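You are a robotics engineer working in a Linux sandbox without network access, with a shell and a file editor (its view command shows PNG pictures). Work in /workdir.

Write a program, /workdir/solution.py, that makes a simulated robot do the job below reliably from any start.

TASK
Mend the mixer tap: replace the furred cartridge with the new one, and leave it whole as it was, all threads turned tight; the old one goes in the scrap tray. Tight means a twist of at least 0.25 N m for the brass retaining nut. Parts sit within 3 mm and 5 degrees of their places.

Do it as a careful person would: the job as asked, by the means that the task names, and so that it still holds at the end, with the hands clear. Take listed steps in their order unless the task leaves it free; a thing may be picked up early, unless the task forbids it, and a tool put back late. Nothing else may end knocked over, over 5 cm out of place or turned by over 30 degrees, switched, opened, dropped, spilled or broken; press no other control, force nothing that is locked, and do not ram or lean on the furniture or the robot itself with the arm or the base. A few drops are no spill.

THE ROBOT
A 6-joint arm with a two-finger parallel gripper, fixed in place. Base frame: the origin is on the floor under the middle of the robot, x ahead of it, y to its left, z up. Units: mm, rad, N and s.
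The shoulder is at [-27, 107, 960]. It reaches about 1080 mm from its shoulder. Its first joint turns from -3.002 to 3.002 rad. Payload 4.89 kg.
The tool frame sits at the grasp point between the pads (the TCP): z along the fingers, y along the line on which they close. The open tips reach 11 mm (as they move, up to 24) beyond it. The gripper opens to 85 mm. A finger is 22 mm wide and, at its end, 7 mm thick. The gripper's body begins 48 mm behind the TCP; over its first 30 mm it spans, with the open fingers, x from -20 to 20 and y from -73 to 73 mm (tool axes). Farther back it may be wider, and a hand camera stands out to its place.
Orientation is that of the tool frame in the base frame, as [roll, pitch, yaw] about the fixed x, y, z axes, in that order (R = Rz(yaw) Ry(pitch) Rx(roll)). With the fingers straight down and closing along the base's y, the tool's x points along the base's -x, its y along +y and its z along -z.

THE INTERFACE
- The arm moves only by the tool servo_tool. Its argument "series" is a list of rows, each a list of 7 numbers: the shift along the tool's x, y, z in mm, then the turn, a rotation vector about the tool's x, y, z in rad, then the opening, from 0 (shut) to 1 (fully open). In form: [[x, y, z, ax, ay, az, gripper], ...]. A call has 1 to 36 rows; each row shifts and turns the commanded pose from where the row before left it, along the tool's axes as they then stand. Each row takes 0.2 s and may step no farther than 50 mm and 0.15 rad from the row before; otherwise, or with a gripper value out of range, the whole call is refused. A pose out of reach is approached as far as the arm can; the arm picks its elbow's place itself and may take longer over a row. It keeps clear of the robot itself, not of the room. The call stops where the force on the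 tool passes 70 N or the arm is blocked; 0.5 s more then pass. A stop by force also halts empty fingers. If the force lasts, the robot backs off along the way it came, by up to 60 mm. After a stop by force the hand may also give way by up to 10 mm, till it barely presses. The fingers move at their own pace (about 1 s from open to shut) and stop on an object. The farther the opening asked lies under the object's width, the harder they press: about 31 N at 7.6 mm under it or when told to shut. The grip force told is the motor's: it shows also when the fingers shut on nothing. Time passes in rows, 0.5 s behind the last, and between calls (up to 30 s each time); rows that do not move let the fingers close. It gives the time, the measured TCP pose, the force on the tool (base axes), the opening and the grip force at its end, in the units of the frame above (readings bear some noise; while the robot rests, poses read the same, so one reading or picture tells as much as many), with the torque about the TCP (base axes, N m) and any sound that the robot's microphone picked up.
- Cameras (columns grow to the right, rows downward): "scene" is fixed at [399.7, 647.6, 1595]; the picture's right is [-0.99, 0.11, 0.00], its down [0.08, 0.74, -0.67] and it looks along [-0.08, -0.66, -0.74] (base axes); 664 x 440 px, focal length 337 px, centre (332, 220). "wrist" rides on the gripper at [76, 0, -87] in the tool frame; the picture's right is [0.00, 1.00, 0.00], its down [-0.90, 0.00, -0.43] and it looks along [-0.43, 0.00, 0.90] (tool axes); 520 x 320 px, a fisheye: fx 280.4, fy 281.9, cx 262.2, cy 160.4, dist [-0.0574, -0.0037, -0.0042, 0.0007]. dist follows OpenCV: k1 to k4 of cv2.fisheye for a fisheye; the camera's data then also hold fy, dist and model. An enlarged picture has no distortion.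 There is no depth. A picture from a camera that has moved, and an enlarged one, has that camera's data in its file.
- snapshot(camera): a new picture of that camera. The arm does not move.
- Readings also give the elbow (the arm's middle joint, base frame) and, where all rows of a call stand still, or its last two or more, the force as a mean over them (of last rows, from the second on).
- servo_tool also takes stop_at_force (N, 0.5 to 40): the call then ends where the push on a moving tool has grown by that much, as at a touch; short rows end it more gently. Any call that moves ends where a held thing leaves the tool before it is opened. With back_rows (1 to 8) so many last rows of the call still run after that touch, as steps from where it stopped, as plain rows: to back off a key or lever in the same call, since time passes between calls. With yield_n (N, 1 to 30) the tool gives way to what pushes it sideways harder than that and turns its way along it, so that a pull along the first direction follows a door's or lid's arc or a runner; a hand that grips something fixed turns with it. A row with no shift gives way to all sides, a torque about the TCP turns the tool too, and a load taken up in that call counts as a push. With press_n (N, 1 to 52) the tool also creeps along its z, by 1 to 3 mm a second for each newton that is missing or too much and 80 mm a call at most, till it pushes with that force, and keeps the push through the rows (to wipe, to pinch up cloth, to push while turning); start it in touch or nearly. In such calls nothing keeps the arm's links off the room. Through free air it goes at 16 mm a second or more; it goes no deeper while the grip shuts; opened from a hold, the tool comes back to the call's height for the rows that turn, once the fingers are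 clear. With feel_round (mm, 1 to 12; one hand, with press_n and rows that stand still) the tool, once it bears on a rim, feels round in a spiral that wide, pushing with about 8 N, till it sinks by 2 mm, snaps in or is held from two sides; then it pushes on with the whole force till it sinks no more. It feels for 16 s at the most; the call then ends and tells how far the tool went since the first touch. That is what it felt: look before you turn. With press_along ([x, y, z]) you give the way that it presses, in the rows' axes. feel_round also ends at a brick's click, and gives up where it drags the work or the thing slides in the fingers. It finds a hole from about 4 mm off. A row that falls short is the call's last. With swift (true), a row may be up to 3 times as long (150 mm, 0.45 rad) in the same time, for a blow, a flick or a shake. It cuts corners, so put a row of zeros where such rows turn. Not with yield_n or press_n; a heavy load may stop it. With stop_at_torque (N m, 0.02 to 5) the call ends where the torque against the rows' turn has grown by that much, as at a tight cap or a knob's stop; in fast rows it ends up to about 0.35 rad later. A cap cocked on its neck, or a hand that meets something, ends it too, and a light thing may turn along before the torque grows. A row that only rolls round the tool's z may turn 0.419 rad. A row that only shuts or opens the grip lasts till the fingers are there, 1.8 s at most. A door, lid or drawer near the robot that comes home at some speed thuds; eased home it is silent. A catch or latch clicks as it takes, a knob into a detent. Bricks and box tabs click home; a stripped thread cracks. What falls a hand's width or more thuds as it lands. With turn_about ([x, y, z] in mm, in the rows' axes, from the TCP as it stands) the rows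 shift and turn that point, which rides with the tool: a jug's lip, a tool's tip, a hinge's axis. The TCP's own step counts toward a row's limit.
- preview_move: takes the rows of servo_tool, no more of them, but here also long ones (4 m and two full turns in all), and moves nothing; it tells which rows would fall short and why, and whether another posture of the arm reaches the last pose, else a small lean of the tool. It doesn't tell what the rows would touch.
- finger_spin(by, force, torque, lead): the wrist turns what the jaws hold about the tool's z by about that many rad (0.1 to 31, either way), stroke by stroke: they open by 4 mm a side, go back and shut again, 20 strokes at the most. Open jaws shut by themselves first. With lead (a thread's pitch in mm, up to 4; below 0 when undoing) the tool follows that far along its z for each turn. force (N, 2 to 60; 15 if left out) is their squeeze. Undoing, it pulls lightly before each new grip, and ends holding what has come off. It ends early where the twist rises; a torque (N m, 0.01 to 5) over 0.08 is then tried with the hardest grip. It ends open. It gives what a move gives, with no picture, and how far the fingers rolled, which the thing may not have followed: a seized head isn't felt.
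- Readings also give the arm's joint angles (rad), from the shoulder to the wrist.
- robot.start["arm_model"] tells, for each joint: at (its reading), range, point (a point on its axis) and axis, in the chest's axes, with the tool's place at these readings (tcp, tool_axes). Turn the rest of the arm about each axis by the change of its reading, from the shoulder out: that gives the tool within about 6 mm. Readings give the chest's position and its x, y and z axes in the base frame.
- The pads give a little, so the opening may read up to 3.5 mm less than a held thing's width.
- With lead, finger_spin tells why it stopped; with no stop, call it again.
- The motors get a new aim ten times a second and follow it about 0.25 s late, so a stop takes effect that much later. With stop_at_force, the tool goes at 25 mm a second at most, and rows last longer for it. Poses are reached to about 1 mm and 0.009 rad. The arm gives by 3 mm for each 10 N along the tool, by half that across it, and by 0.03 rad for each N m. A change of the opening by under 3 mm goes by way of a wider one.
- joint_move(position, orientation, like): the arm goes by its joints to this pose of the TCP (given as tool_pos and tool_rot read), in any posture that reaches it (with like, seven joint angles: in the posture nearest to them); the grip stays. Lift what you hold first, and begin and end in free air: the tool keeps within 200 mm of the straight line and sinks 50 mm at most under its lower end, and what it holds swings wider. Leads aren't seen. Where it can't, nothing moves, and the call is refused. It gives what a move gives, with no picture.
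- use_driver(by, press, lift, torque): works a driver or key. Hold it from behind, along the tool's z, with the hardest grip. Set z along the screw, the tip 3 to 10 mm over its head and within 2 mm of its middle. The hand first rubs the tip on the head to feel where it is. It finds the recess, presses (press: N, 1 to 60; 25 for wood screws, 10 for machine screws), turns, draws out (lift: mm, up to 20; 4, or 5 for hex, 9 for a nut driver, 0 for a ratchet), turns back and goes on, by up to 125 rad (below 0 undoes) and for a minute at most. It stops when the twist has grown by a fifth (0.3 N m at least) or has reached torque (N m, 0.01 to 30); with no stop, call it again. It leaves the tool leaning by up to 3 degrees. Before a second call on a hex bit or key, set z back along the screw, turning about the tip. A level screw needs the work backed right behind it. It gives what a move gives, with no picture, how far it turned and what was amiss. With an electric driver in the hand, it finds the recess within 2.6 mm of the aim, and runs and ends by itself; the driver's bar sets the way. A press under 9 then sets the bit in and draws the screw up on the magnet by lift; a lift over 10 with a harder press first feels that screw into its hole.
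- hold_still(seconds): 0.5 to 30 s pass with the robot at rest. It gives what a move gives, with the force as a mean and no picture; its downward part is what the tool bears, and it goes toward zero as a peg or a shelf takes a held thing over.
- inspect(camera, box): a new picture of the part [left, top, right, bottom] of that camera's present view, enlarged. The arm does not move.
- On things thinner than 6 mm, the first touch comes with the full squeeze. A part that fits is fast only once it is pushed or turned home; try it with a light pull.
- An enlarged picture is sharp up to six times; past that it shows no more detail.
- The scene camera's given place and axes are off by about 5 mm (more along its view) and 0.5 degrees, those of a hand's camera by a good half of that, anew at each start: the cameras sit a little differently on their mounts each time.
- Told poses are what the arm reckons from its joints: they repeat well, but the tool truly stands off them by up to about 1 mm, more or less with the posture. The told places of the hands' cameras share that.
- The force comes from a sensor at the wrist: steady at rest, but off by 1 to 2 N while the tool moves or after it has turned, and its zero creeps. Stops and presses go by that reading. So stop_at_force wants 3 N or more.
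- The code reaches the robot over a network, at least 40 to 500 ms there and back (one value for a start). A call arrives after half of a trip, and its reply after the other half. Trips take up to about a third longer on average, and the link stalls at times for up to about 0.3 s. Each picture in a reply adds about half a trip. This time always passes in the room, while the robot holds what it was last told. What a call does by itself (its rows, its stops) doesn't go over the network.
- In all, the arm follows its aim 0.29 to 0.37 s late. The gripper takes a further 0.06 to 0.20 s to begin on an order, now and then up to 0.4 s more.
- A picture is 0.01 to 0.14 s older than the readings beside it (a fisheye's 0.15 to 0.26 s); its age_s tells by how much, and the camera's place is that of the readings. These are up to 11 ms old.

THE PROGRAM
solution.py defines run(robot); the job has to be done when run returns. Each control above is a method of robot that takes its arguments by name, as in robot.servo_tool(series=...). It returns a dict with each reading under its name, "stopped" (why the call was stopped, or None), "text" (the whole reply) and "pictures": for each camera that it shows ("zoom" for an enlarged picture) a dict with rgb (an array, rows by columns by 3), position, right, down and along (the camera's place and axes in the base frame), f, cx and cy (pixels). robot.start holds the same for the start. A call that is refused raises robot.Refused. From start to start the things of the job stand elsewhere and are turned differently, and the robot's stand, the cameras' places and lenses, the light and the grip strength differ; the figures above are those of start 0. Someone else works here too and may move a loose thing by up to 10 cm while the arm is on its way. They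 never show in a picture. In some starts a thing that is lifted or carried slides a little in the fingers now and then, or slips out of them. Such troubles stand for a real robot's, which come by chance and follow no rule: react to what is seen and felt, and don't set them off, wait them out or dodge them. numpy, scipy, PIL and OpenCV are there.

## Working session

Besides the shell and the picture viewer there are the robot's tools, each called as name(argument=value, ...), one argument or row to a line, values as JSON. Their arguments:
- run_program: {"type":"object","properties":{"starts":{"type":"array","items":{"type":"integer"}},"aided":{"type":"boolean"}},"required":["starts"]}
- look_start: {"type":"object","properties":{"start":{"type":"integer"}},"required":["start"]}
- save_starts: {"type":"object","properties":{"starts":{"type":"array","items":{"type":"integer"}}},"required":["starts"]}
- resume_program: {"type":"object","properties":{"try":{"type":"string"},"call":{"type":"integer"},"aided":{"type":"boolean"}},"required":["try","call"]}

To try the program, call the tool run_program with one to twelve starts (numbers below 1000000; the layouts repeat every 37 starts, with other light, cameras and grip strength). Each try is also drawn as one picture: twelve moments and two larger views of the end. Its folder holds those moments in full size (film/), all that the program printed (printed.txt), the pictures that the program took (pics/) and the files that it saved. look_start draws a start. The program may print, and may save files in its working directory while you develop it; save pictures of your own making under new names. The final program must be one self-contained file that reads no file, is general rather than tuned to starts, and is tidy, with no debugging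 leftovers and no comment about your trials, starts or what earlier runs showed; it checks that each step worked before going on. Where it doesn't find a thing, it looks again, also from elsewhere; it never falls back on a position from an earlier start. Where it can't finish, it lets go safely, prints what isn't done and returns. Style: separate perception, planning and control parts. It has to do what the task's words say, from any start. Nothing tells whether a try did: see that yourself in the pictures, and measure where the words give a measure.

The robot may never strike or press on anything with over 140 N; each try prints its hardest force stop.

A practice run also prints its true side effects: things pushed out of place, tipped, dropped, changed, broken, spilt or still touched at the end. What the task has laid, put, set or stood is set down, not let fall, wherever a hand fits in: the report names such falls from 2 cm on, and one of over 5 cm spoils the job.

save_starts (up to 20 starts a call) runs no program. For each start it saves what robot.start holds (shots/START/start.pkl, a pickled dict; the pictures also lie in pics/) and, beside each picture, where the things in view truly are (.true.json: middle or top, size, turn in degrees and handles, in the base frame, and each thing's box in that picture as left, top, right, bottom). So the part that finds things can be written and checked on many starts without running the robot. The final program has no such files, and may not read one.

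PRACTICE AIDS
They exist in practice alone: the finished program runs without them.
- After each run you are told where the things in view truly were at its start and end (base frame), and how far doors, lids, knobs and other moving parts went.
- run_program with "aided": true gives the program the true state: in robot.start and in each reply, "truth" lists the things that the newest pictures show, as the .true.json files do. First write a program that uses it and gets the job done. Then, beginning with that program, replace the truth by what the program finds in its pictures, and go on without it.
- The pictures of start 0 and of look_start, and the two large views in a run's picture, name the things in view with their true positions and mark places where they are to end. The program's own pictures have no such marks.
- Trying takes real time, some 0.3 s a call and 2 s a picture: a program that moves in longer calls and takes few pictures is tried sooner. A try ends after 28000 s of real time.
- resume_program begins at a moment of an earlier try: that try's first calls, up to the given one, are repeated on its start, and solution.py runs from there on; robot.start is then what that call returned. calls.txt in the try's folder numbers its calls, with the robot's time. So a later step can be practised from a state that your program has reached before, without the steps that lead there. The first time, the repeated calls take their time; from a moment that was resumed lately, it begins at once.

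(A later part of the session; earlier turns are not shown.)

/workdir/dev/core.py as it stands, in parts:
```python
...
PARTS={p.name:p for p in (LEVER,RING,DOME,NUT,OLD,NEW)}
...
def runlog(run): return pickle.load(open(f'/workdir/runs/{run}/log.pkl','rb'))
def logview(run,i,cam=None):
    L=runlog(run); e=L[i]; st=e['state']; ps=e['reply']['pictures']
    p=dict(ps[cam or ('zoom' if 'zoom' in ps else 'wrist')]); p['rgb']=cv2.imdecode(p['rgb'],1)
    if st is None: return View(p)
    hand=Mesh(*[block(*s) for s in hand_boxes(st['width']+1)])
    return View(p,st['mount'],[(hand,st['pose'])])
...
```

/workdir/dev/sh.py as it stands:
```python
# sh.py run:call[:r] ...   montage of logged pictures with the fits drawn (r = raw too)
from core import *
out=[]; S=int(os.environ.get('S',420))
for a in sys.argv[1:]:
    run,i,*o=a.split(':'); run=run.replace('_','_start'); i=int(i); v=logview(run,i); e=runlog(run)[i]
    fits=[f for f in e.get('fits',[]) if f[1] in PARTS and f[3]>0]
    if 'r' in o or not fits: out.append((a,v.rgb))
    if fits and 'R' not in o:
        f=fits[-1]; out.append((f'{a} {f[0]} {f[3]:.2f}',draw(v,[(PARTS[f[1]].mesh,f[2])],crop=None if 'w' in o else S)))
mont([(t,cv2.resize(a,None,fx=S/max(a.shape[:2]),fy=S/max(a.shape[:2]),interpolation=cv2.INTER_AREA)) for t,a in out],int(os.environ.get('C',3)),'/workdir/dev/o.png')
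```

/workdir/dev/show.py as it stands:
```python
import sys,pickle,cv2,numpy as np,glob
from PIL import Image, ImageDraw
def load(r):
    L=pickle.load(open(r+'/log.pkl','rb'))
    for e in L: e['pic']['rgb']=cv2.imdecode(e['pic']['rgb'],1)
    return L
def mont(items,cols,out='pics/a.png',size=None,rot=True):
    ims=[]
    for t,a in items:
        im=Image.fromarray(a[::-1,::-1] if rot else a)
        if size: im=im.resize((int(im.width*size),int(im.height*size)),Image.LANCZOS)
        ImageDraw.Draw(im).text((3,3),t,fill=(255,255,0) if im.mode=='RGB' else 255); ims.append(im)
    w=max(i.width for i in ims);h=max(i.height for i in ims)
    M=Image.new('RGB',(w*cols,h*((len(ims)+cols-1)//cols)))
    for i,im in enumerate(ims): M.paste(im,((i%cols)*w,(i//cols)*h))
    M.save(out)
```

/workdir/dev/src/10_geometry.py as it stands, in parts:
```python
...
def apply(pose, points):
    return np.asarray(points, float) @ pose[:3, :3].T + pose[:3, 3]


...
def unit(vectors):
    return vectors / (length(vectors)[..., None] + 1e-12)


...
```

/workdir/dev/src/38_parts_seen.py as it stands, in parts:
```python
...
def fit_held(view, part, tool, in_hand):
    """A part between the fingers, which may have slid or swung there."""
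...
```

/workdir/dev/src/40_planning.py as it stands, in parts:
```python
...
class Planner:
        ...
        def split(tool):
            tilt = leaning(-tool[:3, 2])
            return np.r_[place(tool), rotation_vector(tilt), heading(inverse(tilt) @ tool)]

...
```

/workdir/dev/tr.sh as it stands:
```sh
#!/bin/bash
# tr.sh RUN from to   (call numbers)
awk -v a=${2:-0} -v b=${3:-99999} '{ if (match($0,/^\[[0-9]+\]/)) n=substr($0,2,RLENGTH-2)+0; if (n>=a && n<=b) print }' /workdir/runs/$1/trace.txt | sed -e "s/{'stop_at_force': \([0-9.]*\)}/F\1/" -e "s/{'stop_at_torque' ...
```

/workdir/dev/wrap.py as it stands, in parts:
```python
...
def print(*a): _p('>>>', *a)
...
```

View /workdir/runs/016_start0/film.png

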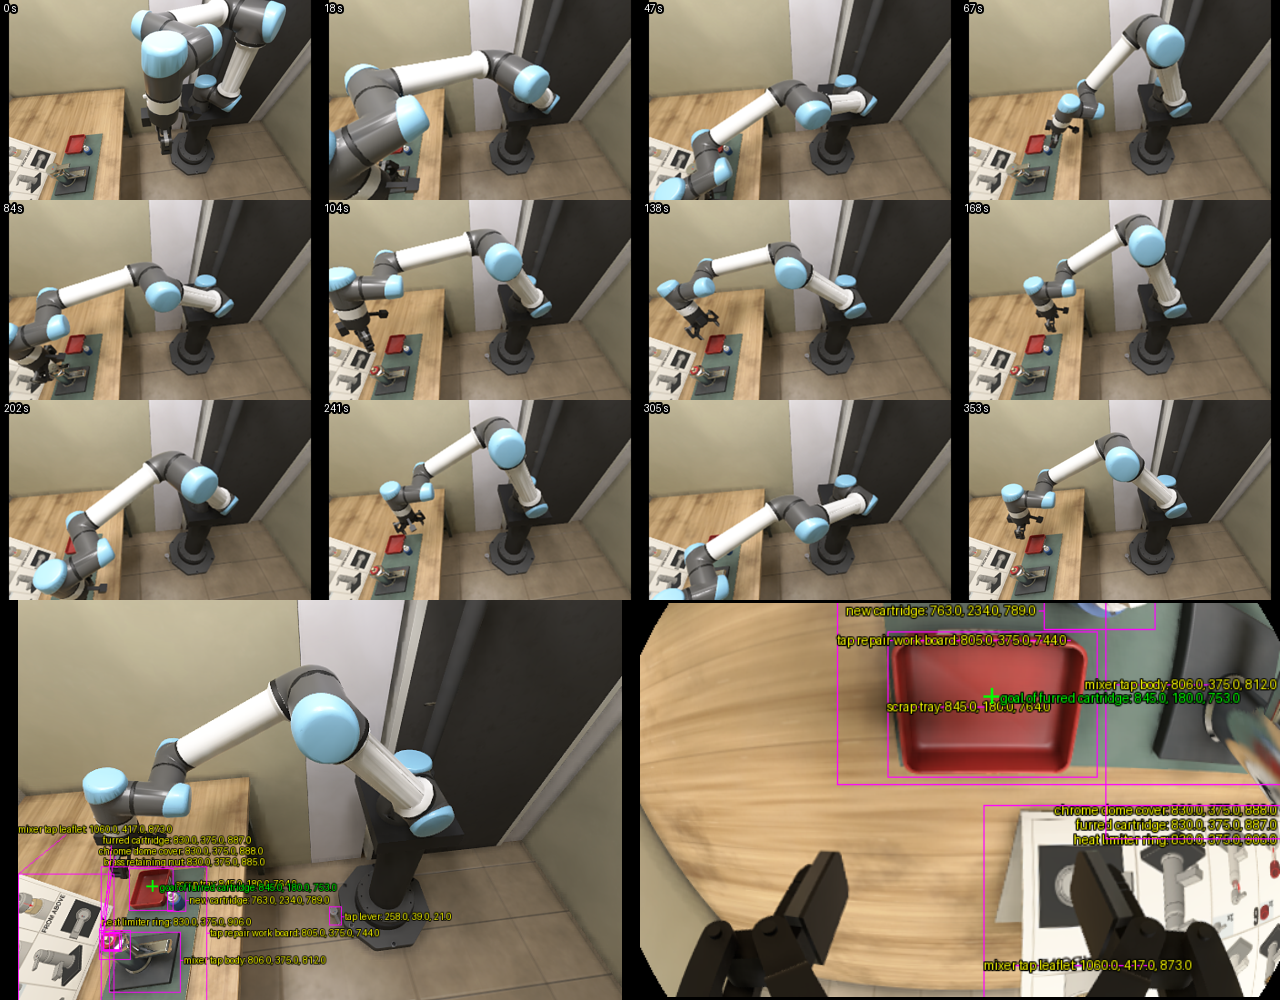

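```bash
cd /workdir/dev; grep -n -B14 -m1 "Setback" ../runs/016_start5/trace.txt | cut -c1-175; echo;  grep -B12 -A32 -m1 "Setback" ../runs/016_start3/trace.txt | cut -c1-165
```

```text
272-[184] install/pick n8  t=364.4 p=[735.2, 263.7, 840.6] F=[-0.1, -0.3, -1.0] Tz=-0.02 w=34.9 j6=1.182   
273-[185] install/travel n6  t=366.5 p=[734.7, 263.4, 940.4] F=[-0.5, -0.1, -1.1] Tz=0.0 w=34.9 j6=1.182   
274-[186] install/travel n9  t=369.0 p=[829.6, 374.3, 945.7] F=[0.8, -1.0, -0.7] Tz=-0.02 w=34.9 j6=0.295   
275-[187] install/close_up inspect
276-     TRUE new cartridge [829.0, 374.0, 932.0] -178.0 0 [892.0, 972.0]
277-  * fit_held new cartridge -> Fit([829.1 374.2 892. ] b[  1.    0.5 143.1] h0.4 l0.3 q=0.72 seen=415) 0.8s
278-[188] push_on/feel n4 {'stop_at_force': 5} t=371.6 p=[830.9, 374.9, 931.1] F=[-0.6, 0.2, -0.6] Tz=0.01 w=34.9 j6=0.305   
279-[189] push_on/settle n2  t=372.8 p=[830.2, 375.1, 932.2] F=[-0.1, 0.4, -0.5] Tz=0.0 w=34.9 j6=0.305   
280-[190] push_on/settle n2  t=373.9 p=[830.2, 375.0, 932.2] F=[-0.3, 0.1, -0.9] Tz=0.01 w=34.9 j6=0.305   
281-[191] push_on/settle n2  t=375.1 p=[830.2, 375.0, 932.2] F=[-0.4, 0.2, -0.6] Tz=0.0 w=34.9 j6=0.305   
282-[192] push_on/feel n18 {'stop_at_force': 5} t=379.4 p=[830.1, 375.2, 903.2] F=[0.2, 0.2, 0.4] Tz=0.0 w=34.9 j6=0.305  stopped in row 18: the force on the tool changed by a
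283-[193] push_on/press n16 {'press_n': 10} t=383.4 p=[830.2, 375.2, 903.2] F=[-1.0, -0.6, 8.7] Tz=-0.02 w=34.9 j6=0.305   
284-[194] push_on/press n28 {'press_n': 10} t=389.7 p=[831.1, 375.1, 903.3] F=[-1.4, -0.7, 10.2] Tz=-0.02 w=34.9 j6=0.307   
285-[195] push_on/press n16 {'press_n': 10, 'feel_round': 2} t=406.7 p=[830.4, 375.2, 902.8] F=[3.0, -2.1, 8.0] Tz=0.03 w=34.9 j6=0.326   
286:>>> Setback (fit the new cartridge): the new cartridge does not go home.

  * fit_tap -> Fit([ 779.4 -250.5  749.4] b[2.1 0.4 0.6] h-0.1 l0.1 q=0.75 seen=1004) 0.2s
  * fit_on_tap retaining nut -> Fit([ 779.7 -250.9  876.6] b[  1.6   0.4 127.8] h1.4 l0.5 q=0.85 seen=378) 0.6s
  * check_tap retaining nut -> [ -0.5   0.1 127.8] r[-0.1 -0.5  1.5] 0.9s
>>> Done: fit the retaining nut.
[243] look_from/travel n8  t=494.6 p=[677.5, -416.4, 901.4] F=[1.2, 1.8, -0.8] Tz=0.02 w=85.1 j6=0.014   
[244] look_at/close_up inspect
  * fit_standing dome -> Fit([ 678.3 -418.2  748.8] b[-45.1 190.5   0. ] h-0.2 l0.0 q=0.85 seen=514) 0.1s
  * examine dome -> [ 678.3 -418.2  748.8] b[-45.1 190.5   0. ] h-0.2 l0.0 0.2s
  * fitting_grasp dome -> Grasp([ 0.   0.  23.5] z[0.0, -0.0, -1.0] y[0.0, -1.0, 0.0] 70) 0.4s
[245] close_on/travel n3  t=496.9 p=[677.6, -417.8, 857.2] F=[0.7, 2.0, -0.4] Tz=0.0 w=70.3 j6=0.012   
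[246] close_on/travel n2  t=498.1 p=[678.3, -418.7, 828.1] F=[0.7, 1.4, -0.4] Tz=0.01 w=70.3 j6=0.014   
[247] close_on/feel n11 {'stop_at_force': 5} t=500.8 p=[678.2, -418.4, 791.1] F=[-0.2, -0.2, 1.1] Tz=0.01 w=70.3 j6=0.014  stopped in row 10: the force on the tool c
>>> Setback (fit the dome): the fingers met something on their way to a part.
[248] attempt/recover n6  t=502.8 p=[678.2, -418.4, 791.2] F=[-0.3, -0.5, 0.5] Tz=0.02 w=70.3 j6=0.014   
[249] let_go/open n1  t=504.2 p=[678.2, -418.4, 791.1] F=[-0.2, -0.1, -0.6] Tz=0.02 w=85.1 j6=0.014   
[250] recover/let_go n4  t=505.9 p=[678.3, -418.3, 846.1] F=[-0.1, 0.3, -0.3] Tz=0.0 w=85.1 j6=0.014   
[251] look_from/travel n1  t=506.9 p=[678.1, -418.4, 856.0] F=[-0.3, 0.1, -0.4] Tz=0.0 w=85.1 j6=0.014   
[252] look_from/travel n3  t=508.3 p=[676.8, -417.2, 901.8] F=[0.0, 0.0, -0.1] Tz=0.0 w=85.1 j6=0.014   
[253] look_at/close_up inspect
     TRUE chrome dome cover [678.0, -387.0, 762.0] -135.0 0 [749.0, 775.0]
  * fit_standing dome -> Fit([ 678.8 -400.2  748.8] b[-32.7 177.4   0. ] h-0.2 l0.0 q=0.20 seen=503) 0.1s
[254] look_from/travel n11  t=512.8 p=[678.9, -386.3, 901.6] F=[1.6, 2.5, -0.5] Tz=0.0 w=85.1 j6=1.445   
[255] look_at/close_up inspect
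  * fit_anyhow dome -> Fit([ 678.  -388.4  747.5] b[-23.8 169.6  -1.3] h-130.7 l0.5 q=0.79 seen=1005) 2.4s
  * examine dome -> [ 678.  -388.4  747.5] b[-23.8 169.6  -1.3] h-130.7 l0.5 3.6s
  * fitting_grasp dome -> Grasp([-0.  -0.  23.5] z[0.0, 0.0, -1.0] y[0.71, 0.71, 0.0] 70) 0.1s
[256] close_on/travel n12  t=518.9 p=[677.9, -387.4, 856.5] F=[-0.1, -0.2, -0.2] Tz=0.0 w=70.3 j6=-0.028   
[257] close_on/travel n2  t=520.1 p=[678.1, -387.5, 826.5] F=[0.0, -0.3, 0.1] Tz=0.01 w=70.3 j6=-0.026   
[258] close_on/feel n11 {'stop_at_force': 5} t=523.1 p=[678.7, -387.8, 772.7] F=[0.2, 0.0, -0.1] Tz=0.02 w=70.3 j6=-0.037   
[259] close_on/settle n2  t=524.4 p=[678.6, -388.1, 771.7] F=[-0.3, 0.1, 0.0] Tz=-0.01 w=70.3 j6=-0.035   
[260] close_on/settle n2  t=525.6 p=[678.3, -388.1, 770.9] F=[0.0, 0.3, 0.3] Tz=0.0 w=70.3 j6=-0.028   
[261] close_on/settle n2  t=526.8 p=[677.6, -388.0, 770.8] F=[-0.1, 0.2, -0.2] Tz=-0.01 w=70.3 j6=-0.028   
[262] close_on/grip n1  t=528.4 p=[677.6, -388.0, 770.9] F=[-0.3, 0.0, -0.3] Tz=-0.01 w=54.1 j6=-0.037   
[263] install/pick n6  t=530.4 p=[677.6, -388.0, 799.6] F=[-0.1, 0.3, -0.8] Tz=0.0 w=54.1 j6=-0.037   
[264] install/travel n8  t=533.1 p=[677.6, -387.5, 960.0] F=[0.0, 0.2, -0.5] Tz=-0.01 w=54.1 j6=-0.037   
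[265] install/travel n18  t=537.6 p=[780.3, -250.4, 967.2] F=[-3.1, -4.8, -0.1] Tz=0.02 w=54.1 j6=-2.082   
[266] install/close_up inspect
     TRUE chrome dome cover [780.0, -250.0, 958.0] -5.0 0 [945.0, 972.0]
  * fit_held dome -> Fit([ 780.  -251.8  947. ] b[  0.8   0.9 198.2] h-0.3 l0.6 q=0.80 seen=472) 0.5s
[267] push_on/feel n13 {'stop_at_force': 5} t=541.8 p=[780.3, -249.8, 916.3] F=[0.3, 0.1, 0.4] Tz=0.0 w=54.1 j6=-2.082   
[268] push_on/settle n2  t=543.1 p=[780.3, -249.9, 916.6] F=[0.0, -0.2, 0.3] Tz=0.02 w=54.1 j6=-2.082   
[269] push_on/settle n2  t=544.3 p=[780.3, -248.7, 916.6] F=[-0.2, -0.4, -0.1] Tz=0.0 w=54.1 j6=-2.08   
[270] push_on/settle n2  t=545.5 p=[779.0, -248.8, 917.4] F=[0.3, -0.1, 0.1] Tz=-0.01 w=54.1 j6=-2.08   
[271] push_on/feel n13 {'stop_at_force': 5} t=546.8 p=[779.3, -248.8, 915.6] F=[0.3, 0.5, -0.2] Tz=0.02 w=54.1 j6=-2.08  stopped in row 3: the force on the tool chan
[272] push_on/press n16 {'press_n': 14} t=550.9 p=[780.3, -249.3, 906.6] F=[0.8, 2.2, 13.5] Tz=-0.02 w=54.1 j6=-2.089   
```

```bash
cd /workdir/dev; cat > a2.py <<'EOF'
import core
from core import *
core.steadied=lambda v,p,f,b:f
for run in sys.argv[1:]:
    L=runlog(run); line=[]; line2=[]
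    for i,e in enumerate(L):
        for f in e.get('fits',[]):
            if f[0]=='fit_held':
                st=e['state']; v=logview(run,i); P=PARTS[f[1]]; fit=core.fit_held(v,P,st['pose'],st['in_hand'])
                m=apply(fit.pose,P.mesh.middle); s=unit(m-v.eye); o=m-apply(st['pose']@st['in_hand'],P.mesh.middle); R=st['pose'][:3,:3]
                up=np.cross(R[:,1],s)
                line.append(f'{P.name.split()[-1][:4]} {o@s:+.1f}/{o@up:+.1f}/{o@R[:,1]:+.1f}')
    print(run[-7:],' | '.join(line[:8]),flush=True)
EOF
OMP_NUM_THREADS=1 python a2.py 015_start4 015_start19 016_start{1,2,3,6,7,10,16,17,28}
```

```text
_start4 cart +0.7/-0.5/-1.1 | nut -0.0/-0.7/+0.1 | dome -1.2/-0.5/-0.0 | dome -1.3/-0.5/+0.8 | dome -1.5/-0.4/-0.7 | ring +0.2/-0.4/+0.2 | leve +0.1/-0.3/-0.3
start19 cart +1.4/+1.1/-0.7 | nut +1.6/+0.5/-0.5 | dome +0.4/+0.5/-0.8 | ring +2.0/+0.3/-0.0 | leve +1.8/+0.2/-0.7
_start1 cart -0.6/-0.1/+0.4 | nut +2.8/+0.9/+0.1 | nut +1.4/-0.0/+0.2 | dome -0.8/-0.5/+1.0 | ring -0.0/-0.2/+0.1 | leve -0.1/+0.2/+0.1
_start2 cart +0.8/+0.2/+0.4
_start3 cart +0.3/-1.2/-1.1 | nut -0.9/-0.1/-0.0 | dome -3.6/-0.7/+0.2
_start6 cart +1.3/+0.1/-0.1 | nut +0.6/-0.0/+0.4 | dome -0.7/-0.1/+0.3 | ring +1.1/-0.4/-0.2 | leve +0.5/-0.1/+0.4
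_start7 cart +1.5/-0.2/+0.3 | nut +1.1/+0.4/+0.2 | dome +0.2/-1.5/+1.0 | ring -1.3/-2.5/-0.6 | leve +1.6/+0.4/+0.5
start10 cart +1.3/+0.7/-0.3 | nut +1.1/-0.2/+0.1 | dome +0.1/+0.9/-0.2 | ring +1.1/+0.6/-0.4 | leve +1.2/+1.1/-0.4
start16 cart +1.4/+0.7/-0.1 | nut +2.4/-0.1/+0.5 | dome +0.4/-0.1/-0.2 | ring +2.8/+0.5/+0.2 | ring +2.2/+0.0/+0.3 | ring +1.1/+1.3/+0.4 | leve +2.1/+0.5/+0.4
start17 cart +2.9/+0.8/-0.3 | nut +1.8/-0.1/-0.0 | dome -0.1/+0.0/-0.3 | ring +2.9/+0.2/-0.1 | leve +1.7/+0.5/-0.2
start28 cart +1.4/+0.6/-0.0 | nut +0.9/+0.0/+0.1 | dome -1.0/+0.1/-0.1 | ring +0.7/-0.2/+0.7 | ring +0.7/-0.4/-0.1 | ring +0.3/+0.1/+0.0 | leve -0.1/-0.1/-0.2
```

```bash
cd /workdir/dev; for s in 1 6 16; do echo == $s; W=150 ./tr.sh 016_start$s | grep -E "fit_held|push_on/(feel|press)|Setback" | sed -e 's/t=[0-9.]* //' -e 's/Tz=.*j6=[-0-9.]*//' -e 's/-> Fit(\[[^]]*\]//' | cut -c1-110; done
```

```text
== 1
>>> Setback (take off the limiter ring): the part has slipped from the fingers.
 * fit_held new cartridge  b[ 0.7 -1. 142.9] h168.7 l0.8 q=0.71 seen=420) 0.7s
[172] push_on/feel n4 F5 p=[852.2 -319.7 932.0] F=[-0.2 -0.2 -0.2]  
[176] push_on/feel n18 F5 p=[852.0 -321.0 900.2] F=[0.3 -0.1 0.5]  STOP18
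[177] push_on/press n16 {'press_n': 10} p=[852.0 -321.1 900.1] F=[-0.5 0.4 10.6]  
 * fit_held retaining nut  b[ 0.9 -1. 194.2] h13.7 l0.1 q=0.86 seen=468) 0.8s
[193] push_on/feel n13 F5 p=[854.2 -320.8 917.8] F=[0.1 -0.4 0.0]  
[197] push_on/feel n10 F5 p=[852.5 -320.8 915.8] F=[0.5 -1.0 0.5]  STOP4
[198] push_on/press n16 {'press_n': 4} p=[852.4 -320.9 915.7] F=[-0.1 -0.7 3.6]  
[199] push_on/press n28 {'press_n': 4} p=[852.8 -321.2 907.9] F=[-2.2 -1.9 3.5]  
[200] push_on/press n16 {'press_n': 4 'feel_round': 2} p=[852.8 -321.2 907.9] F=[-1.1 -0.6 -0.1]  stopped in r
>>> Setback (fit the retaining nut): the retaining nut does not go home.
 * fit_held retaining nut  b[ 0.7 -0.8 196.2] h13.7 l0.4 q=0.86 seen=470) 0.8s
[222] push_on/feel n13 F5 p=[852.7 -320.5 918.6] F=[0.0 0.1 -0.5]  
[225] push_on/feel n10 F5 p=[852.9 -320.7 913.6] F=[0.0 -0.1 -0.7]  STOP5
[226] push_on/press n16 {'press_n': 4} p=[852.6 -321.1 906.6] F=[0.1 -0.3 3.0]  
 * fit_held dome  b[ -0.3 -1.2 195.4] h2.3 l0.5 q=0.78 seen=479) 0.3s
[292] push_on/feel n12 F5 p=[852.1 -320.7 921.0] F=[0.3 -0.3 0.5]  
[295] push_on/feel n13 F5 p=[852.6 -320.8 898.4] F=[0.4 -0.4 -1.5]  snap STOP13
[296] push_on/press n16 {'press_n': 14} p=[852.5 -320.8 898.2] F=[1.1 -0.2 14.2]  
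 * fit_held limiter ring  b[ 0.8 -0.1 195.4] h2.7 l0.4 q=0.71 seen=214) 0.4s
[312] push_on/feel n9 F5 p=[851.6 -320.2 937.1] F=[-0.2 -0.1 0.1]  
[315] push_on/feel n7 F5 p=[852.8 -320.3 925.9] F=[-0.1 0.1 0.6]  STOP7
[316] push_on/press n16 {'press_n': 6} p=[852.8 -320.3 925.9] F=[-0.6 0.3 5.6]  
 * fit_held lever  b[ 0.2 -0.4 195.5] h3.5 l0.0 q=0.85 seen=373) 0.5s
[332] push_on/feel n7 F5 p=[853.2 -320.8 942.9] F=[-0.1 0.3 -1.4]  
[333] push_on/feel n11 F5 p=[853.1 -321.2 925.9] F=[-1.6 -1.1 -1.9]  snap STOP11
[334] push_on/press n16 {'press_n': 20} p=[853.2 -321.3 922.2] F=[-1.1 -2.5 18.4]  
== 6
 * fit_held new cartridge  b[ 0.7 -0.5 142.2] h-180.0 l0.3 q=0.75 seen=416) 1.0s
[175] push_on/feel n4 F5 p=[779.5 226.1 931.0] F=[0.2 -0.4 -0.4]  
[176] push_on/feel n17 F5 p=[779.4 226.4 900.5] F=[0.9 0.4 0.2]  STOP17
[177] push_on/press n16 {'press_n': 10} p=[779.5 226.3 900.4] F=[-1.4 -0.4 10.1]  
 * fit_held retaining nut  b[ 0. 0.3 195.2] h13.9 l0.3 q=0.86 seen=466) 0.8s
[194] push_on/feel n13 F5 p=[779.2 225.9 916.5] F=[-0.3 0.6 -0.2]  
[195] push_on/feel n10 F5 p=[778.9 225.9 905.1] F=[0.2 -0.7 0.8]  STOP8
[196] push_on/press n16 {'press_n': 4} p=[778.9 225.9 905.1] F=[0.0 -0.5 3.4]  
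 * fit_held dome  b[ 1. -1.1 194.7] h0.5 l0.2 q=0.81 seen=479) 0.3s
[259] push_on/feel n12 F5 p=[778.2 227.0 920.8] F=[-0.4 -0.8 0.6]  
[263] push_on/feel n13 F5 p=[778.6 226.1 898.4] F=[1.1 -0.2 0.2]  snap STOP13
[264] push_on/press n16 {'press_n': 14} p=[778.6 226.1 898.2] F=[-1.3 -0.4 13.7]  
 * fit_held limiter ring  b[ 0.2 -0.4 194.5] h0.6 l0.8 q=0.76 seen=216) 0.4s
[282] push_on/feel n8 F5 p=[779.0 226.0 936.2] F=[0.4 0.2 0.7]  
[283] push_on/feel n7 F5 p=[778.6 226.1 925.9] F=[0.0 0.2 0.0]  STOP7
[284] push_on/press n16 {'press_n': 6} p=[778.7 226.2 925.8] F=[-1.4 -0.5 5.6]  
 * fit_held lever  b[ 0.9 -0.8 194.7] h-0.1 l0.2 q=0.83 seen=381) 0.5s
[300] push_on/feel n7 F5 p=[779.0 226.4 941.9] F=[-0.2 -0.6 -0.5]  
[301] push_on/feel n10 F5 p=[778.5 226.3 925.7] F=[-1.0 -0.4 -0.4]  snap STOP10
[302] push_on/press n16 {'press_n': 20} p=[778.8 226.2 923.6] F=[-4.5 -0.4 18.7]  
== 16
 * fit_held new cartridge  b[ -0. 0.6 142.4] h1.1 l0.2 q=0.74 seen=413) 0.8s
[189] push_on/feel n4 F5 p=[831.8 373.7 931.9] F=[0.1 0.3 -0.3]  
[190] push_on/feel n18 F5 p=[831.2 374.5 926.2] F=[-0.3 0.3 -0.5]  STOP6
[191] push_on/press n16 {'press_n': 10} p=[831.4 374.6 900.2] F=[-3.8 1.0 9.0]  
 * fit_held retaining nut  b[ -0.8 1.4 195.8] h13.7 l0.5 q=0.87 seen=468) 0.8s
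[209] push_on/feel n13 F5 p=[831.6 373.2 917.5] F=[0.6 -0.2 -0.2]  
[211] push_on/feel n10 F5 p=[832.2 373.8 912.8] F=[-0.2 0.1 -0.6]  STOP5
[212] push_on/press n16 {'press_n': 4} p=[831.7 373.8 905.8] F=[-3.8 1.4 3.2]  
 * fit_held dome  b[ -0.3 1.8 194.7] h-0.5 l0.3 q=0.79 seen=476) 0.4s
[281] push_on/feel n12 F5 p=[831.6 372.7 919.4] F=[-0.4 -0.3 -0.3]  
[282] push_on/feel n13 F5 p=[831.6 373.3 897.9] F=[0.3 0.5 0.2]  snap STOP13
[283] push_on/press n16 {'press_n': 14} p=[831.7 373.2 897.8] F=[-0.8 1.8 13.4]  
 * fit_held limiter ring  b[ -1.2 1.9 195.5] h-1.1 l1.1 q=0.75 seen=216) 0.3s
[299] push_on/feel n9 F5 p=[832.6 373.6 936.4] F=[0.4 0.1 0.5]  
[303] push_on/feel n7 F5 p=[833.2 373.4 925.8] F=[-0.5 0.3 0.7]  STOP7
[304] push_on/press n16 {'press_n': 6} p=[833.2 373.5 925.8] F=[-0.8 0.2 5.6]  
>>> Setback (fit the limiter ring): the limiter ring does not sit right.
 * fit_held limiter ring  b[ -1. 2.2 194.7] h-0.5 l1.0 q=0.64 seen=214) 0.3s
[340] push_on/feel n8 F5 p=[832.9 372.8 935.9] F=[-0.4 0.1 -0.1]  
[341] push_on/feel n7 F5 p=[832.2 373.0 925.4] F=[0.5 -0.5 0.8]  STOP7
[342] push_on/press n16 {'press_n': 6} p=[832.2 373.1 925.4] F=[-0.7 -0.7 5.6]  
>>> Setback (fit the limiter ring): the limiter ring does not sit right.
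 * fit_held limiter ring  b[ -1.4 1.5 191.9] h-0.7 l1.0 q=0.75 seen=216) 0.4s
[380] push_on/feel n8 F5 p=[832.8 372.6 937.9] F=[0.1 1.1 -0.4]  
[381] push_on/feel n7 F5 p=[833.7 372.5 925.5] F=[-1.0 -0.9 3.3]  
[382] push_on/press n16 {'press_n': 6} p=[833.9 372.6 925.5] F=[-1.2 -0.6 4.8]  
 * fit_held lever  b[ -0.7 1.4 194.5] h-0.4 l0.2 q=0.85 seen=382) 0.5s
[398] push_on/feel n7 F5 p=[832.5 373.1 942.3] F=[-0.3 -0.4 -1.1]  
[399] push_on/feel n10 F5 p=[831.8 373.3 937.9] F=[-1.8 0.5 -1.7]  STOP5
[400] push_on/press n16 {'press_n': 20} p=[831.6 373.4 925.5] F=[-5.2 -0.2 19.4]  snap 
```

```bash
cd /workdir/dev; for p in "limiter ring" dome lever "retaining nut" cartridge; do echo "== $p"; for s in 1 3 6 7 10 16 17 28; do echo -n "$s: "; grep -E "\* check_tap .*$p" ../runs/016_start$s/trace.txt | sed -e 's/.*-> //' -e 's/ [0-9.]*s$//' -e 's/  */ /g' | tr '\n' '|'; echo; done; done
```

```text
== limiter ring
1: [ 0.2 0. 152. ] r[ 0.9 -1.4 -0.3]|[ 0.1 0.2 152. ] r[-0.2 -1.2 0.2]|
3: [ -0.4 0.1 152.2] r[ 0.2 -0.7 -0.1]|
6: [ 0.2 0.1 151.9] r[ 0.2 -1. -0. ]|[ 0.3 -0. 151.9] r[ 0.2 -0.9 -0.1]|
7: [ 0.5 -0. 151.8] r[ 0.1 -0.5 -0. ]|[ 0.5 0.1 151.9] r[-0.8 -1.7 0.5]|
10: [ 2.2 -0.1 154.6] r[ 1.2 -1.2 -0.1]|[ 0.1 0.4 151.9] r[ 0.6 1.2 -0.2]|
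16: [ 0.9 -0.6 151.7] r[-0.4 -2.1 0.3]|[ 1.9 0.1 155. ] r[ 0.9 -2.7 -0.8]|[ 0.1 0. 152. ] r[ 0.4 -1.6 -0.6]|[ 2.2 -0.1 154.5] r[-0.2 -1.9 -0.5]|[ 1.1 -0. 151.6] r[ 0.9 -2.4 -0.9]|[ 0.5 0.2 151.8] r[ 0.2 -0.8 -0.2]|
17: [ 0.4 0. 151.8] r[ 0. -0.7 0.1]|[ -0.2 -0.4 152.1] r[-0.1 -0.6 0.3]|
28: [ 0.2 -0.1 151.9] r[ 0.6 -0.7 -0.8]|[ 2.9 0.1 157.5] r[ 0.4 -2.3 -0.3]|[ 0.1 0.1 152. ] r[-0.4 -0.6 0.1]|[ 1.1 0.1 155.7] r[ 0.1 1.3 -0.3]|[ 0.2 0.2 151.9] r[ 0.5 -0.6 -0.4]|[ -0. -0.1 152. ] r[ 0.2 -0.3 -0.1]|
== dome
1: [ -0. 0.1 126. ] r[ 0.1 -0.2 -0. ]|[ -0.1 0. 126.1] r[ 0.1 -0.3 0. ]|
3: [ -0.5 -0. 126.2] r[-0.1 -0.3 -0. ]|
6: [ 0. 0. 126.] r[ 0.1 -0.4 0. ]|[ 0.1 0.1 126. ] r[ 0. -0.3 -0. ]|
7: [ 0.2 0. 125.9] r[-0.1 -0.2 0. ]|[ 0.2 -0. 125.9] r[ 0. -0.2 0. ]|
10: [ 0.5 0. 125.8] r[ 0.1 0. -0. ]|[ 0.5 -0.1 125.8] r[0.1 0. 0. ]|
16: [ 0.5 -0.3 125.8] r[ 0.5 -0.3 -0. ]|[ 0.3 -0.3 125.9] r[ 0.2 -0.2 -0. ]|
17: [ 0.3 0.3 125.9] r[ 0.1 -0.3 -0. ]|[ 0.2 0.3 125.9] r[ 0.1 -0.3 0. ]|
28: [ 0. 0. 126.] r[ 0. -0.1 0. ]|[ 0. -0.1 126. ] r[ 0.1 -0.2 0. ]|
== lever
1: [ -0.1 0.1 153.2] r[-0.1 0.4 -0. ]|[ -0.2 -0. 153.2] r[-0. 0.4 1.1]|
3: [ -0.5 0.1 153.2] r[-0.2 0.2 -0.1]|
6: [ 0.1 0.1 153.1] r[-0.2 0.3 -0. ]|[ -0.1 0.1 153.1] r[-0.2 0.3 -0.3]|
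7: [ 0.5 0.4 152.8] r[ 0.5 -0. 0.1]|[ 0.7 -0. 152.8] r[ 0.1 0.2 -0.2]|
10: [ 0.7 -0. 153. ] r[ 0. 0.5 -0.1]|[ 0.6 -0.2 153. ] r[ 0. 0.5 -0.1]|
16: [ 1. -0.4 152.7] r[ 0.2 0.1 -0.1]|[ 0.9 -0.4 152.7] r[ 0.2 0. -0.2]|
17: [ 0.2 0.4 153.1] r[-0.2 0.4 0. ]|[ 0.2 0.3 153.2] r[-0.1 0.9 -0.8]|
28: [ 0.6 -0. 152.8] r[ 0. 0.1 -0. ]|[ 0. -0. 153.1] r[0.2 0.2 0.2]|
== retaining nut
1: [ -0.1 0.1 127.7] r[ 0.2 -0.6 0. ]|[ -0.1 0. 132.1] r[-0.1 -0.7 10.9]|[ -0. 0.1 127.6] r[ 0.2 -0.5 -4. ]|
3: [ -0.4 0.1 127.8] r[-0.3 -0.5 0.1]|[ -0. 0.2 133.3] r[ 0.1 -0.7 14.3]|[ -0.5 0.1 127.8] r[-0.1 -0.5 1.5]|
6: [ -0. 0. 127.6] r[-0. -0.3 0.1]|[ -0.1 0.2 131.9] r[-0. -0.5 13.7]|[ 0. 0.1 127.6] r[-0. -0.3 0.2]|
7: [ 0.2 -0.1 127.5] r[-0.1 -0.2 0.1]|[ -0.5 -0.1 131.2] r[ 0.1 -0.3 14.1]|[ 0.2 0.1 127.5] r[ 0.2 -0.3 -13.8]|
10: [ 0.6 -0.2 127.4] r[ 0.3 -0.1 -0. ]|[ 0.1 -0.1 130.9] r[ 0.1 0. 14.2]|[ 0.5 -0.1 127.4] r[ 0.1 -0.1 0.2]|
16: [ 0.4 -0.2 127.5] r[ 0.3 -0.6 -0.1]|[ -0.1 -0.3 130.7] r[ 0.2 -0.6 14.4]|[ 0.4 -0.3 127.5] r[ 0.3 -0.6 0.8]|
17: [ 0.2 0.1 127.5] r[ 0.2 -0.5 -0.1]|[ -0.1 0.3 131.2] r[-0.1 -0.4 14. ]|[ 0.2 0.3 127.5] r[ 0.1 -0.3 0.9]|
28: [ -0.1 -0.1 127.6] r[-0.2 -0.4 -0.1]|[ -0. -0.1 132.2] r[-0.2 -0.4 14. ]|[ 0. -0.1 127.6] r[-0.2 -0.3 0.8]|
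== cartridge
1: [-0.4 0.1 98.1] r[-0. 0.2 0.3]|[-0.2 0.3 98.1] r[-0. 0.1 2.5]|
3: [-0.8 0. 98.3] r[-0.1 0.2 -0.3]|[-0.5 -0. 98.2] r[-0. -0. 0.1]|
6: [-0.2 0. 98. ] r[-0.1 0.3 1.4]|[-0.3 -0.1 98.1] r[-0.1 0. -0.8]|
7: [ 0. -0.1 97.9] r[-0. 0.2 0. ]|[-0.3 0.1 98. ] r[ 0. 0.2 -0.2]|
10: [ 0.2 0.3 97.8] r[0. 0.5 1.1]|[-0.1 0. 97.9] r[0.1 0.4 1.1]|
16: [-0. -0.2 97.9] r[0.1 0.4 0.6]|[-0.2 -0.2 98. ] r[0.2 0.2 1.1]|
17: [ 0.1 0.3 97.9] r[-0.2 0.1 0.2]|[-0.2 0.1 98.1] r[-0.2 0.1 -0.5]|
28: [-0.1 -0.3 97.9] r[0.1 0.4 0.1]|[-0.4 0.2 98.1] r[-0. 0.1 -0.7]|
```

```bash
cd /workdir/dev; for s in 1 3 6 7 10 16 17 28; do echo "== $s"; W=150 ./tr.sh 016_start$s | grep -m1 -B1 -A1 "screw_on/advance" | sed -e 's/t=[0-9.]* //' | cut -c1-110; done; W=150 ./tr.sh 016_start1 | grep -E "TRUE mixer tap body|tighten|turn_nut" | sed -e 's/t=[0-9.]* //' | cut -c1-130 | tail -32
```

```text
== 1
[236] close_on/grip n1 p=[852.5 -321.0 905.3] F=[-1.5 0.4 0.0] Tz=-0.01 w=41.9 j6=-2.087 
[237] screw_on/advance n3 p=[852.5 -321.0 905.3] F=[-1.7 -1.9 1.8] Tz=0.01 w=41.9 j6=-2.087 
[238] turn_nut/roll n15 T0.3 p=[852.1 -320.6 904.7] F=[1.1 -0.3 0.4] Tz=-0.17 w=41.9 j6=-0.003 
== 3
[195] close_on/grip n1 p=[780.9 -250.1 907.0] F=[2.9 0.1 0.2] Tz=0.0 w=41.9 j6=-2.065 
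[196] screw_on/advance n3 p=[780.9 -250.1 907.0] F=[2.7 0.1 1.7] Tz=0.0 w=41.9 j6=-2.065 
[197] turn_nut/roll n15 T0.3 p=[781.2 -250.8 906.6] F=[6.2 1.2 0.5] Tz=0.02 w=41.9 j6=0.021 
== 6
[204] close_on/grip n1 p=[779.4 226.2 904.6] F=[-0.1 0.5 0.4] Tz=0.02 w=42.0 j6=-2.225 
[205] screw_on/advance n3 p=[779.4 226.2 904.6] F=[-0.5 0.6 4.2] Tz=0.01 w=42.0 j6=-2.225 
[206] turn_nut/roll n15 T0.3 p=[779.7 226.1 904.1] F=[1.9 -0.5 1.5] Tz=-0.03 w=42.0 j6=-0.129 
== 7
[217] close_on/grip n1 p=[818.5 -356.7 904.6] F=[-2.2 0.4 0.5] Tz=-0.01 w=41.9 j6=-2.155 
[218] screw_on/advance n3 p=[818.6 -356.7 904.6] F=[-3.1 0.0 1.9] Tz=-0.01 w=41.9 j6=-2.155 
[219] turn_nut/roll n15 T0.3 p=[818.2 -356.7 904.2] F=[-2.6 -4.1 3.7] Tz=0.18 w=41.9 j6=-0.073 
== 10
[221] close_on/grip n1 p=[852.6 -322.8 905.6] F=[-0.8 0.0 0.4] Tz=-0.01 w=41.9 j6=-2.094 
[222] screw_on/advance n3 p=[852.7 -322.8 905.5] F=[-3.8 0.4 2.4] Tz=-0.01 w=41.9 j6=-2.093 
[223] turn_nut/roll n15 T0.3 p=[852.5 -322.3 905.0] F=[-5.7 -6.5 3.2] Tz=0.19 w=41.9 j6=-0.007 
== 16
[222] close_on/grip n1 p=[831.4 373.2 904.0] F=[-1.2 -0.4 0.5] Tz=-0.01 w=42.2 j6=-2.039 
[223] screw_on/advance n3 p=[831.4 373.2 904.0] F=[-0.7 -0.1 3.6] Tz=-0.02 w=42.2 j6=-2.039 
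[224] turn_nut/roll n15 T0.3 p=[830.2 373.7 903.6] F=[-0.3 1.4 4.2] Tz=0.01 w=42.2 j6=0.047 
== 17
[205] close_on/grip n1 p=[782.6 -251.3 904.4] F=[-2.5 -0.1 -0.1] Tz=0.01 w=42.1 j6=-2.073 
[206] screw_on/advance n3 p=[782.6 -251.3 904.4] F=[-0.2 -0.4 2.4] Tz=-0.01 w=42.1 j6=-2.073 
[207] turn_nut/roll n15 T0.3 p=[782.6 -251.3 903.9] F=[0.7 -0.7 1.6] Tz=-0.05 w=42.1 j6=0.03 
== 28
[207] close_on/grip n1 p=[830.3 375.4 905.6] F=[0.3 0.1 0.5] Tz=-0.03 w=42.1 j6=-2.044 
[208] screw_on/advance n3 p=[830.2 375.4 905.6] F=[0.3 0.2 2.7] Tz=-0.04 w=42.1 j6=-2.044 
[209] turn_nut/roll n15 T0.3 p=[829.9 375.4 905.1] F=[0.7 0.6 3.4] Tz=-0.12 w=42.1 j6=0.047 
[112] turn_nut/roll n12 T0.7 p=[851.9 -320.6 903.4] F=[-1.1 -0.5 -2.0] Tz=0.15 w=41.9 j6=0.248 
[113] turn_nut/roll n10 T0.7 p=[852.1 -320.9 903.8] F=[-2.3 0.2 -3.5] Tz=0.14 w=41.9 j6=-1.848 
[120] turn_nut/roll n12 T0.7 p=[851.6 -320.2 904.4] F=[-3.0 0.5 -0.4] Tz=0.09 w=41.9 j6=0.246 
[121] turn_nut/roll n10 T0.7 p=[852.0 -321.1 904.9] F=[-3.1 -2.2 -1.4] Tz=0.11 w=41.9 j6=-1.854 
[128] turn_nut/roll n12 T0.7 p=[852.1 -320.4 905.4] F=[-1.6 -0.1 -1.5] Tz=0.12 w=41.9 j6=0.251 
[129] turn_nut/roll n10 T0.7 p=[852.3 -320.6 906.4] F=[-1.6 -0.1 -1.0] Tz=0.18 w=41.9 j6=-1.845 
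 TRUE mixer tap body [836.0 -305.0 812.0] -135.0 0 [749.0 875.0]
 TRUE mixer tap body [835.0 -306.0 812.0] -132.0 0 [749.0 875.0]
[238] turn_nut/roll n15 T0.3 p=[852.1 -320.6 904.7] F=[1.1 -0.3 0.4] Tz=-0.17 w=41.9 j6=-0.003 
[239] turn_nut/roll n15 T0.3 p=[852.4 -320.5 904.2] F=[1.2 -0.8 0.4] Tz=-0.12 w=41.9 j6=2.093 
[244] turn_nut/roll n15 T0.3 p=[852.6 -320.9 904.0] F=[2.2 0.0 3.0] Tz=-0.11 w=41.9 j6=0.005 
[245] turn_nut/roll n15 T0.3 p=[851.9 -320.6 903.4] F=[-0.5 -2.2 0.8] Tz=-0.08 w=41.9 j6=2.1 
[250] turn_nut/roll n15 T0.3 p=[852.7 -320.7 902.7] F=[2.5 -0.1 2.9] Tz=-0.11 w=41.9 j6=0.007 
[251] turn_nut/roll n15 T0.3 p=[852.3 -320.8 902.2] F=[-0.2 -2.5 0.9] Tz=-0.08 w=41.9 j6=2.1 
[256] turn_nut/roll n15 T0.3 p=[852.6 -320.4 901.7] F=[2.1 0.5 3.6] Tz=-0.12 w=41.9 j6=0.003 
[257] turn_nut/roll n15 T0.3 p=[852.2 -320.5 901.2] F=[1.0 -0.3 0.6] Tz=-0.08 w=41.9 j6=2.094 
[263] turn_nut/roll n13 T0.3 p=[852.2 -320.5 901.3] F=[-1.9 1.7 3.1] Tz=-0.06 w=41.9 j6=-0.424 
[264] turn_nut/roll n35 T0.18 p=[852.2 -320.4 901.2] F=[1.5 1.1 0.2] Tz=-0.27 w=41.9 j6=0.162 stopped in row 21: the torque grew b
[265] tighten/open n1 p=[852.2 -320.4 901.2] F=[0.4 0.4 0.0] Tz=-0.07 w=58.4 j6=0.152 
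[266] tighten/roll n2 p=[852.2 -320.5 901.3] F=[0.2 0.4 0.1] Tz=-0.06 w=58.4 j6=0.117 
[267] tighten/settle n2 p=[853.1 -320.9 899.8] F=[0.6 0.0 -0.3] Tz=-0.06 w=58.4 j6=0.11 
[268] tighten/settle n2 p=[852.1 -320.6 901.4] F=[0.3 -0.2 0.5] Tz=-0.05 w=58.4 j6=0.115 
[269] tighten/settle n2 p=[853.1 -321.3 901.2] F=[0.3 0.3 0.4] Tz=-0.06 w=58.4 j6=0.115 
[270] tighten/grip n1 p=[853.2 -321.4 901.5] F=[0.8 -0.7 0.4] Tz=-0.2 w=41.9 j6=0.122 
[271] tighten/roll n2 p=[853.1 -321.4 901.5] F=[0.3 -0.1 2.5] Tz=0.07 w=41.9 j6=0.134 
[272] tighten/roll n2 p=[853.1 -321.4 901.5] F=[-0.6 -0.5 3.1] Tz=0.19 w=41.9 j6=0.155 
[273] tighten/roll n2 p=[853.0 -321.3 901.5] F=[0.6 -1.3 2.8] Tz=0.24 w=41.9 j6=0.178 
[274] tighten/roll n2 p=[853.0 -321.3 901.4] F=[-0.2 0.3 3.7] Tz=0.21 w=41.9 j6=0.204 
[275] tighten/roll n2 p=[853.0 -321.3 901.4] F=[-0.2 -1.8 3.4] Tz=0.34 w=41.9 j6=0.225 
[276] tighten/roll n2 p=[853.0 -321.3 901.4] F=[-0.5 0.4 4.5] Tz=0.34 w=41.9 j6=0.248 
[277] tighten/roll n2 p=[852.9 -321.3 901.4] F=[-0.3 -1.1 3.6] Tz=0.41 w=41.9 j6=0.269 
>>> The nut was tightened to 0.47 N m.
```

```bash
cd /workdir/dev; W=170 ./tr.sh 016_start13 26 36 | grep -v travel; W=150 ./tr.sh 016_start3 273 300 | grep -v -E "travel|settle" | sed -e 's/t=[0-9.]* //'; OMP_NUM_THREADS=1 S=520 C=3 python sh.py 016_13:5 016_13:7 016_13:9 016_13:30 016_13:32:w
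```

```text
[26] calibrate/touch_board n3 t=61.7 p=[683.6 454.2 880.8] F=[0.5 0.4 -0.8] Tz=0.0 w=0.0 j6=0.463 
 * touch_board -> 747.40 0.1s
 * find_leaflet -> [843.6 411.6 738.4] b[-164. -88. -9.] h8.0 l0.0 0.6s
 * find_tray -> [704. 179.2 747.4] b[-24.4 144.5 -0. ] h-101.2 l0.0 1.8s
>>> Done: measure the workplace.
[30] look_at/close_up inspect
[32] look_at/close_up inspect
 * fit_anyhow new cartridge -> Fit([784.6 304.8 755.5] b[-105. 18.8 8.1] h-107.4 l89.6 q=0.71 seen=655) 2.3s
 * examine new cartridge -> [784.6 304.8 755.5] b[-105. 18.8 8.1] h-107.4 l89.6 4.0s
 * fitting_grasp new cartridge -> None 0.0s
>>> Setback (stand the new cartridge ready): the new cartridge lies where the hand cannot get at it.
[33] attempt/recover n6 t=81.0 p=[823.2 290.8 895.8] F=[-2.7 1.2 2.3] Tz=-0.06 w=85.2 j6=-1.19 
[34] let_go/open n1 t=82.3 p=[823.2 290.8 895.8] F=[-2.9 1.4 2.1] Tz=-0.07 w=85.2 j6=-1.19 
[35] recover/let_go n4 t=84.2 p=[823.2 290.0 950.8] F=[-3.4 1.7 1.6] Tz=-0.09 w=85.2 j6=-1.19 
[273] push_on/press n28 {'press_n': 14} p=[780.2 -249.3 904.9] F=[0.7 1.6 13.7] Tz=0.1 w=53.5 j6=-2.091 
[274] push_on/press n16 {'press_n': 14 'feel_round': 2} p=[780.2 -249.3 904.9] F=[-4.4 -0.8 8.4] Tz=-0.19 w=53.5 j6=-2.091 
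>>> Setback (fit the dome): the dome does not go home.
[275] attempt/recover n6 p=[780.2 -249.2 904.9] F=[-3.6 -0.7 8.3] Tz=0.0 w=53.5 j6=-2.096 
[276] recover/rise n3 p=[781.6 -248.1 945.5] F=[0.0 0.6 -0.7] Tz=0.0 w=53.5 j6=-2.086 
 * parking dome -> None 2.6s
 * parking dome -> None 2.2s
 * parking dome -> None 1.7s
>>> While clearing the hand: there is no free place for the dome.
[277] let_go/open n1 p=[781.6 -248.2 945.6] F=[0.0 0.4 -0.4] Tz=0.0 w=69.6 j6=-2.086 
[278] recover/let_go n4 p=[781.6 -249.2 1001.2] F=[0.4 0.0 0.1] Tz=0.0 w=69.6 j6=-2.087 
[280] look_at/close_up inspect
 TRUE brass retaining nut [780.0 -250.0 885.0] -133.0 0 [877.0 894.0]
 TRUE chrome dome cover [782.0 -244.0 900.0] -12.0 24 [876.0 923.0]
[282] look_at/close_up inspect
 * fit_anyhow dome -> Fit([ 778.6 -249.9 880.5] b[ 3.1 0.5 131.7] h4.1 l11.8 q=0.43 seen=830) 3.1s
 * examine dome -> None 3.9s
[284] look_at/close_up inspect
 * fit_standing dome -> Fit([ 769.7 -239. 925.3] b[ 17.1 -0.8 176.5] h0.0 l0.2 q=0.32 seen=92) 0.1s
 * examine dome -> None 2.3s
[286] overview/snapshot snapshot
[288] overview/snapshot snapshot
[290] overview/snapshot snapshot
[293] look_at/close_up inspect
[297] look_at/close_up inspect
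 * fit_anyhow dome -> Fit([ 745.5 -306.5 776.1] b[-13.6 64. 27.3] h-4.2 l83.4 q=0.45 seen=511) 2.3s
 * examine dome -> None 3.6s
[299] look_at/close_up inspect
```

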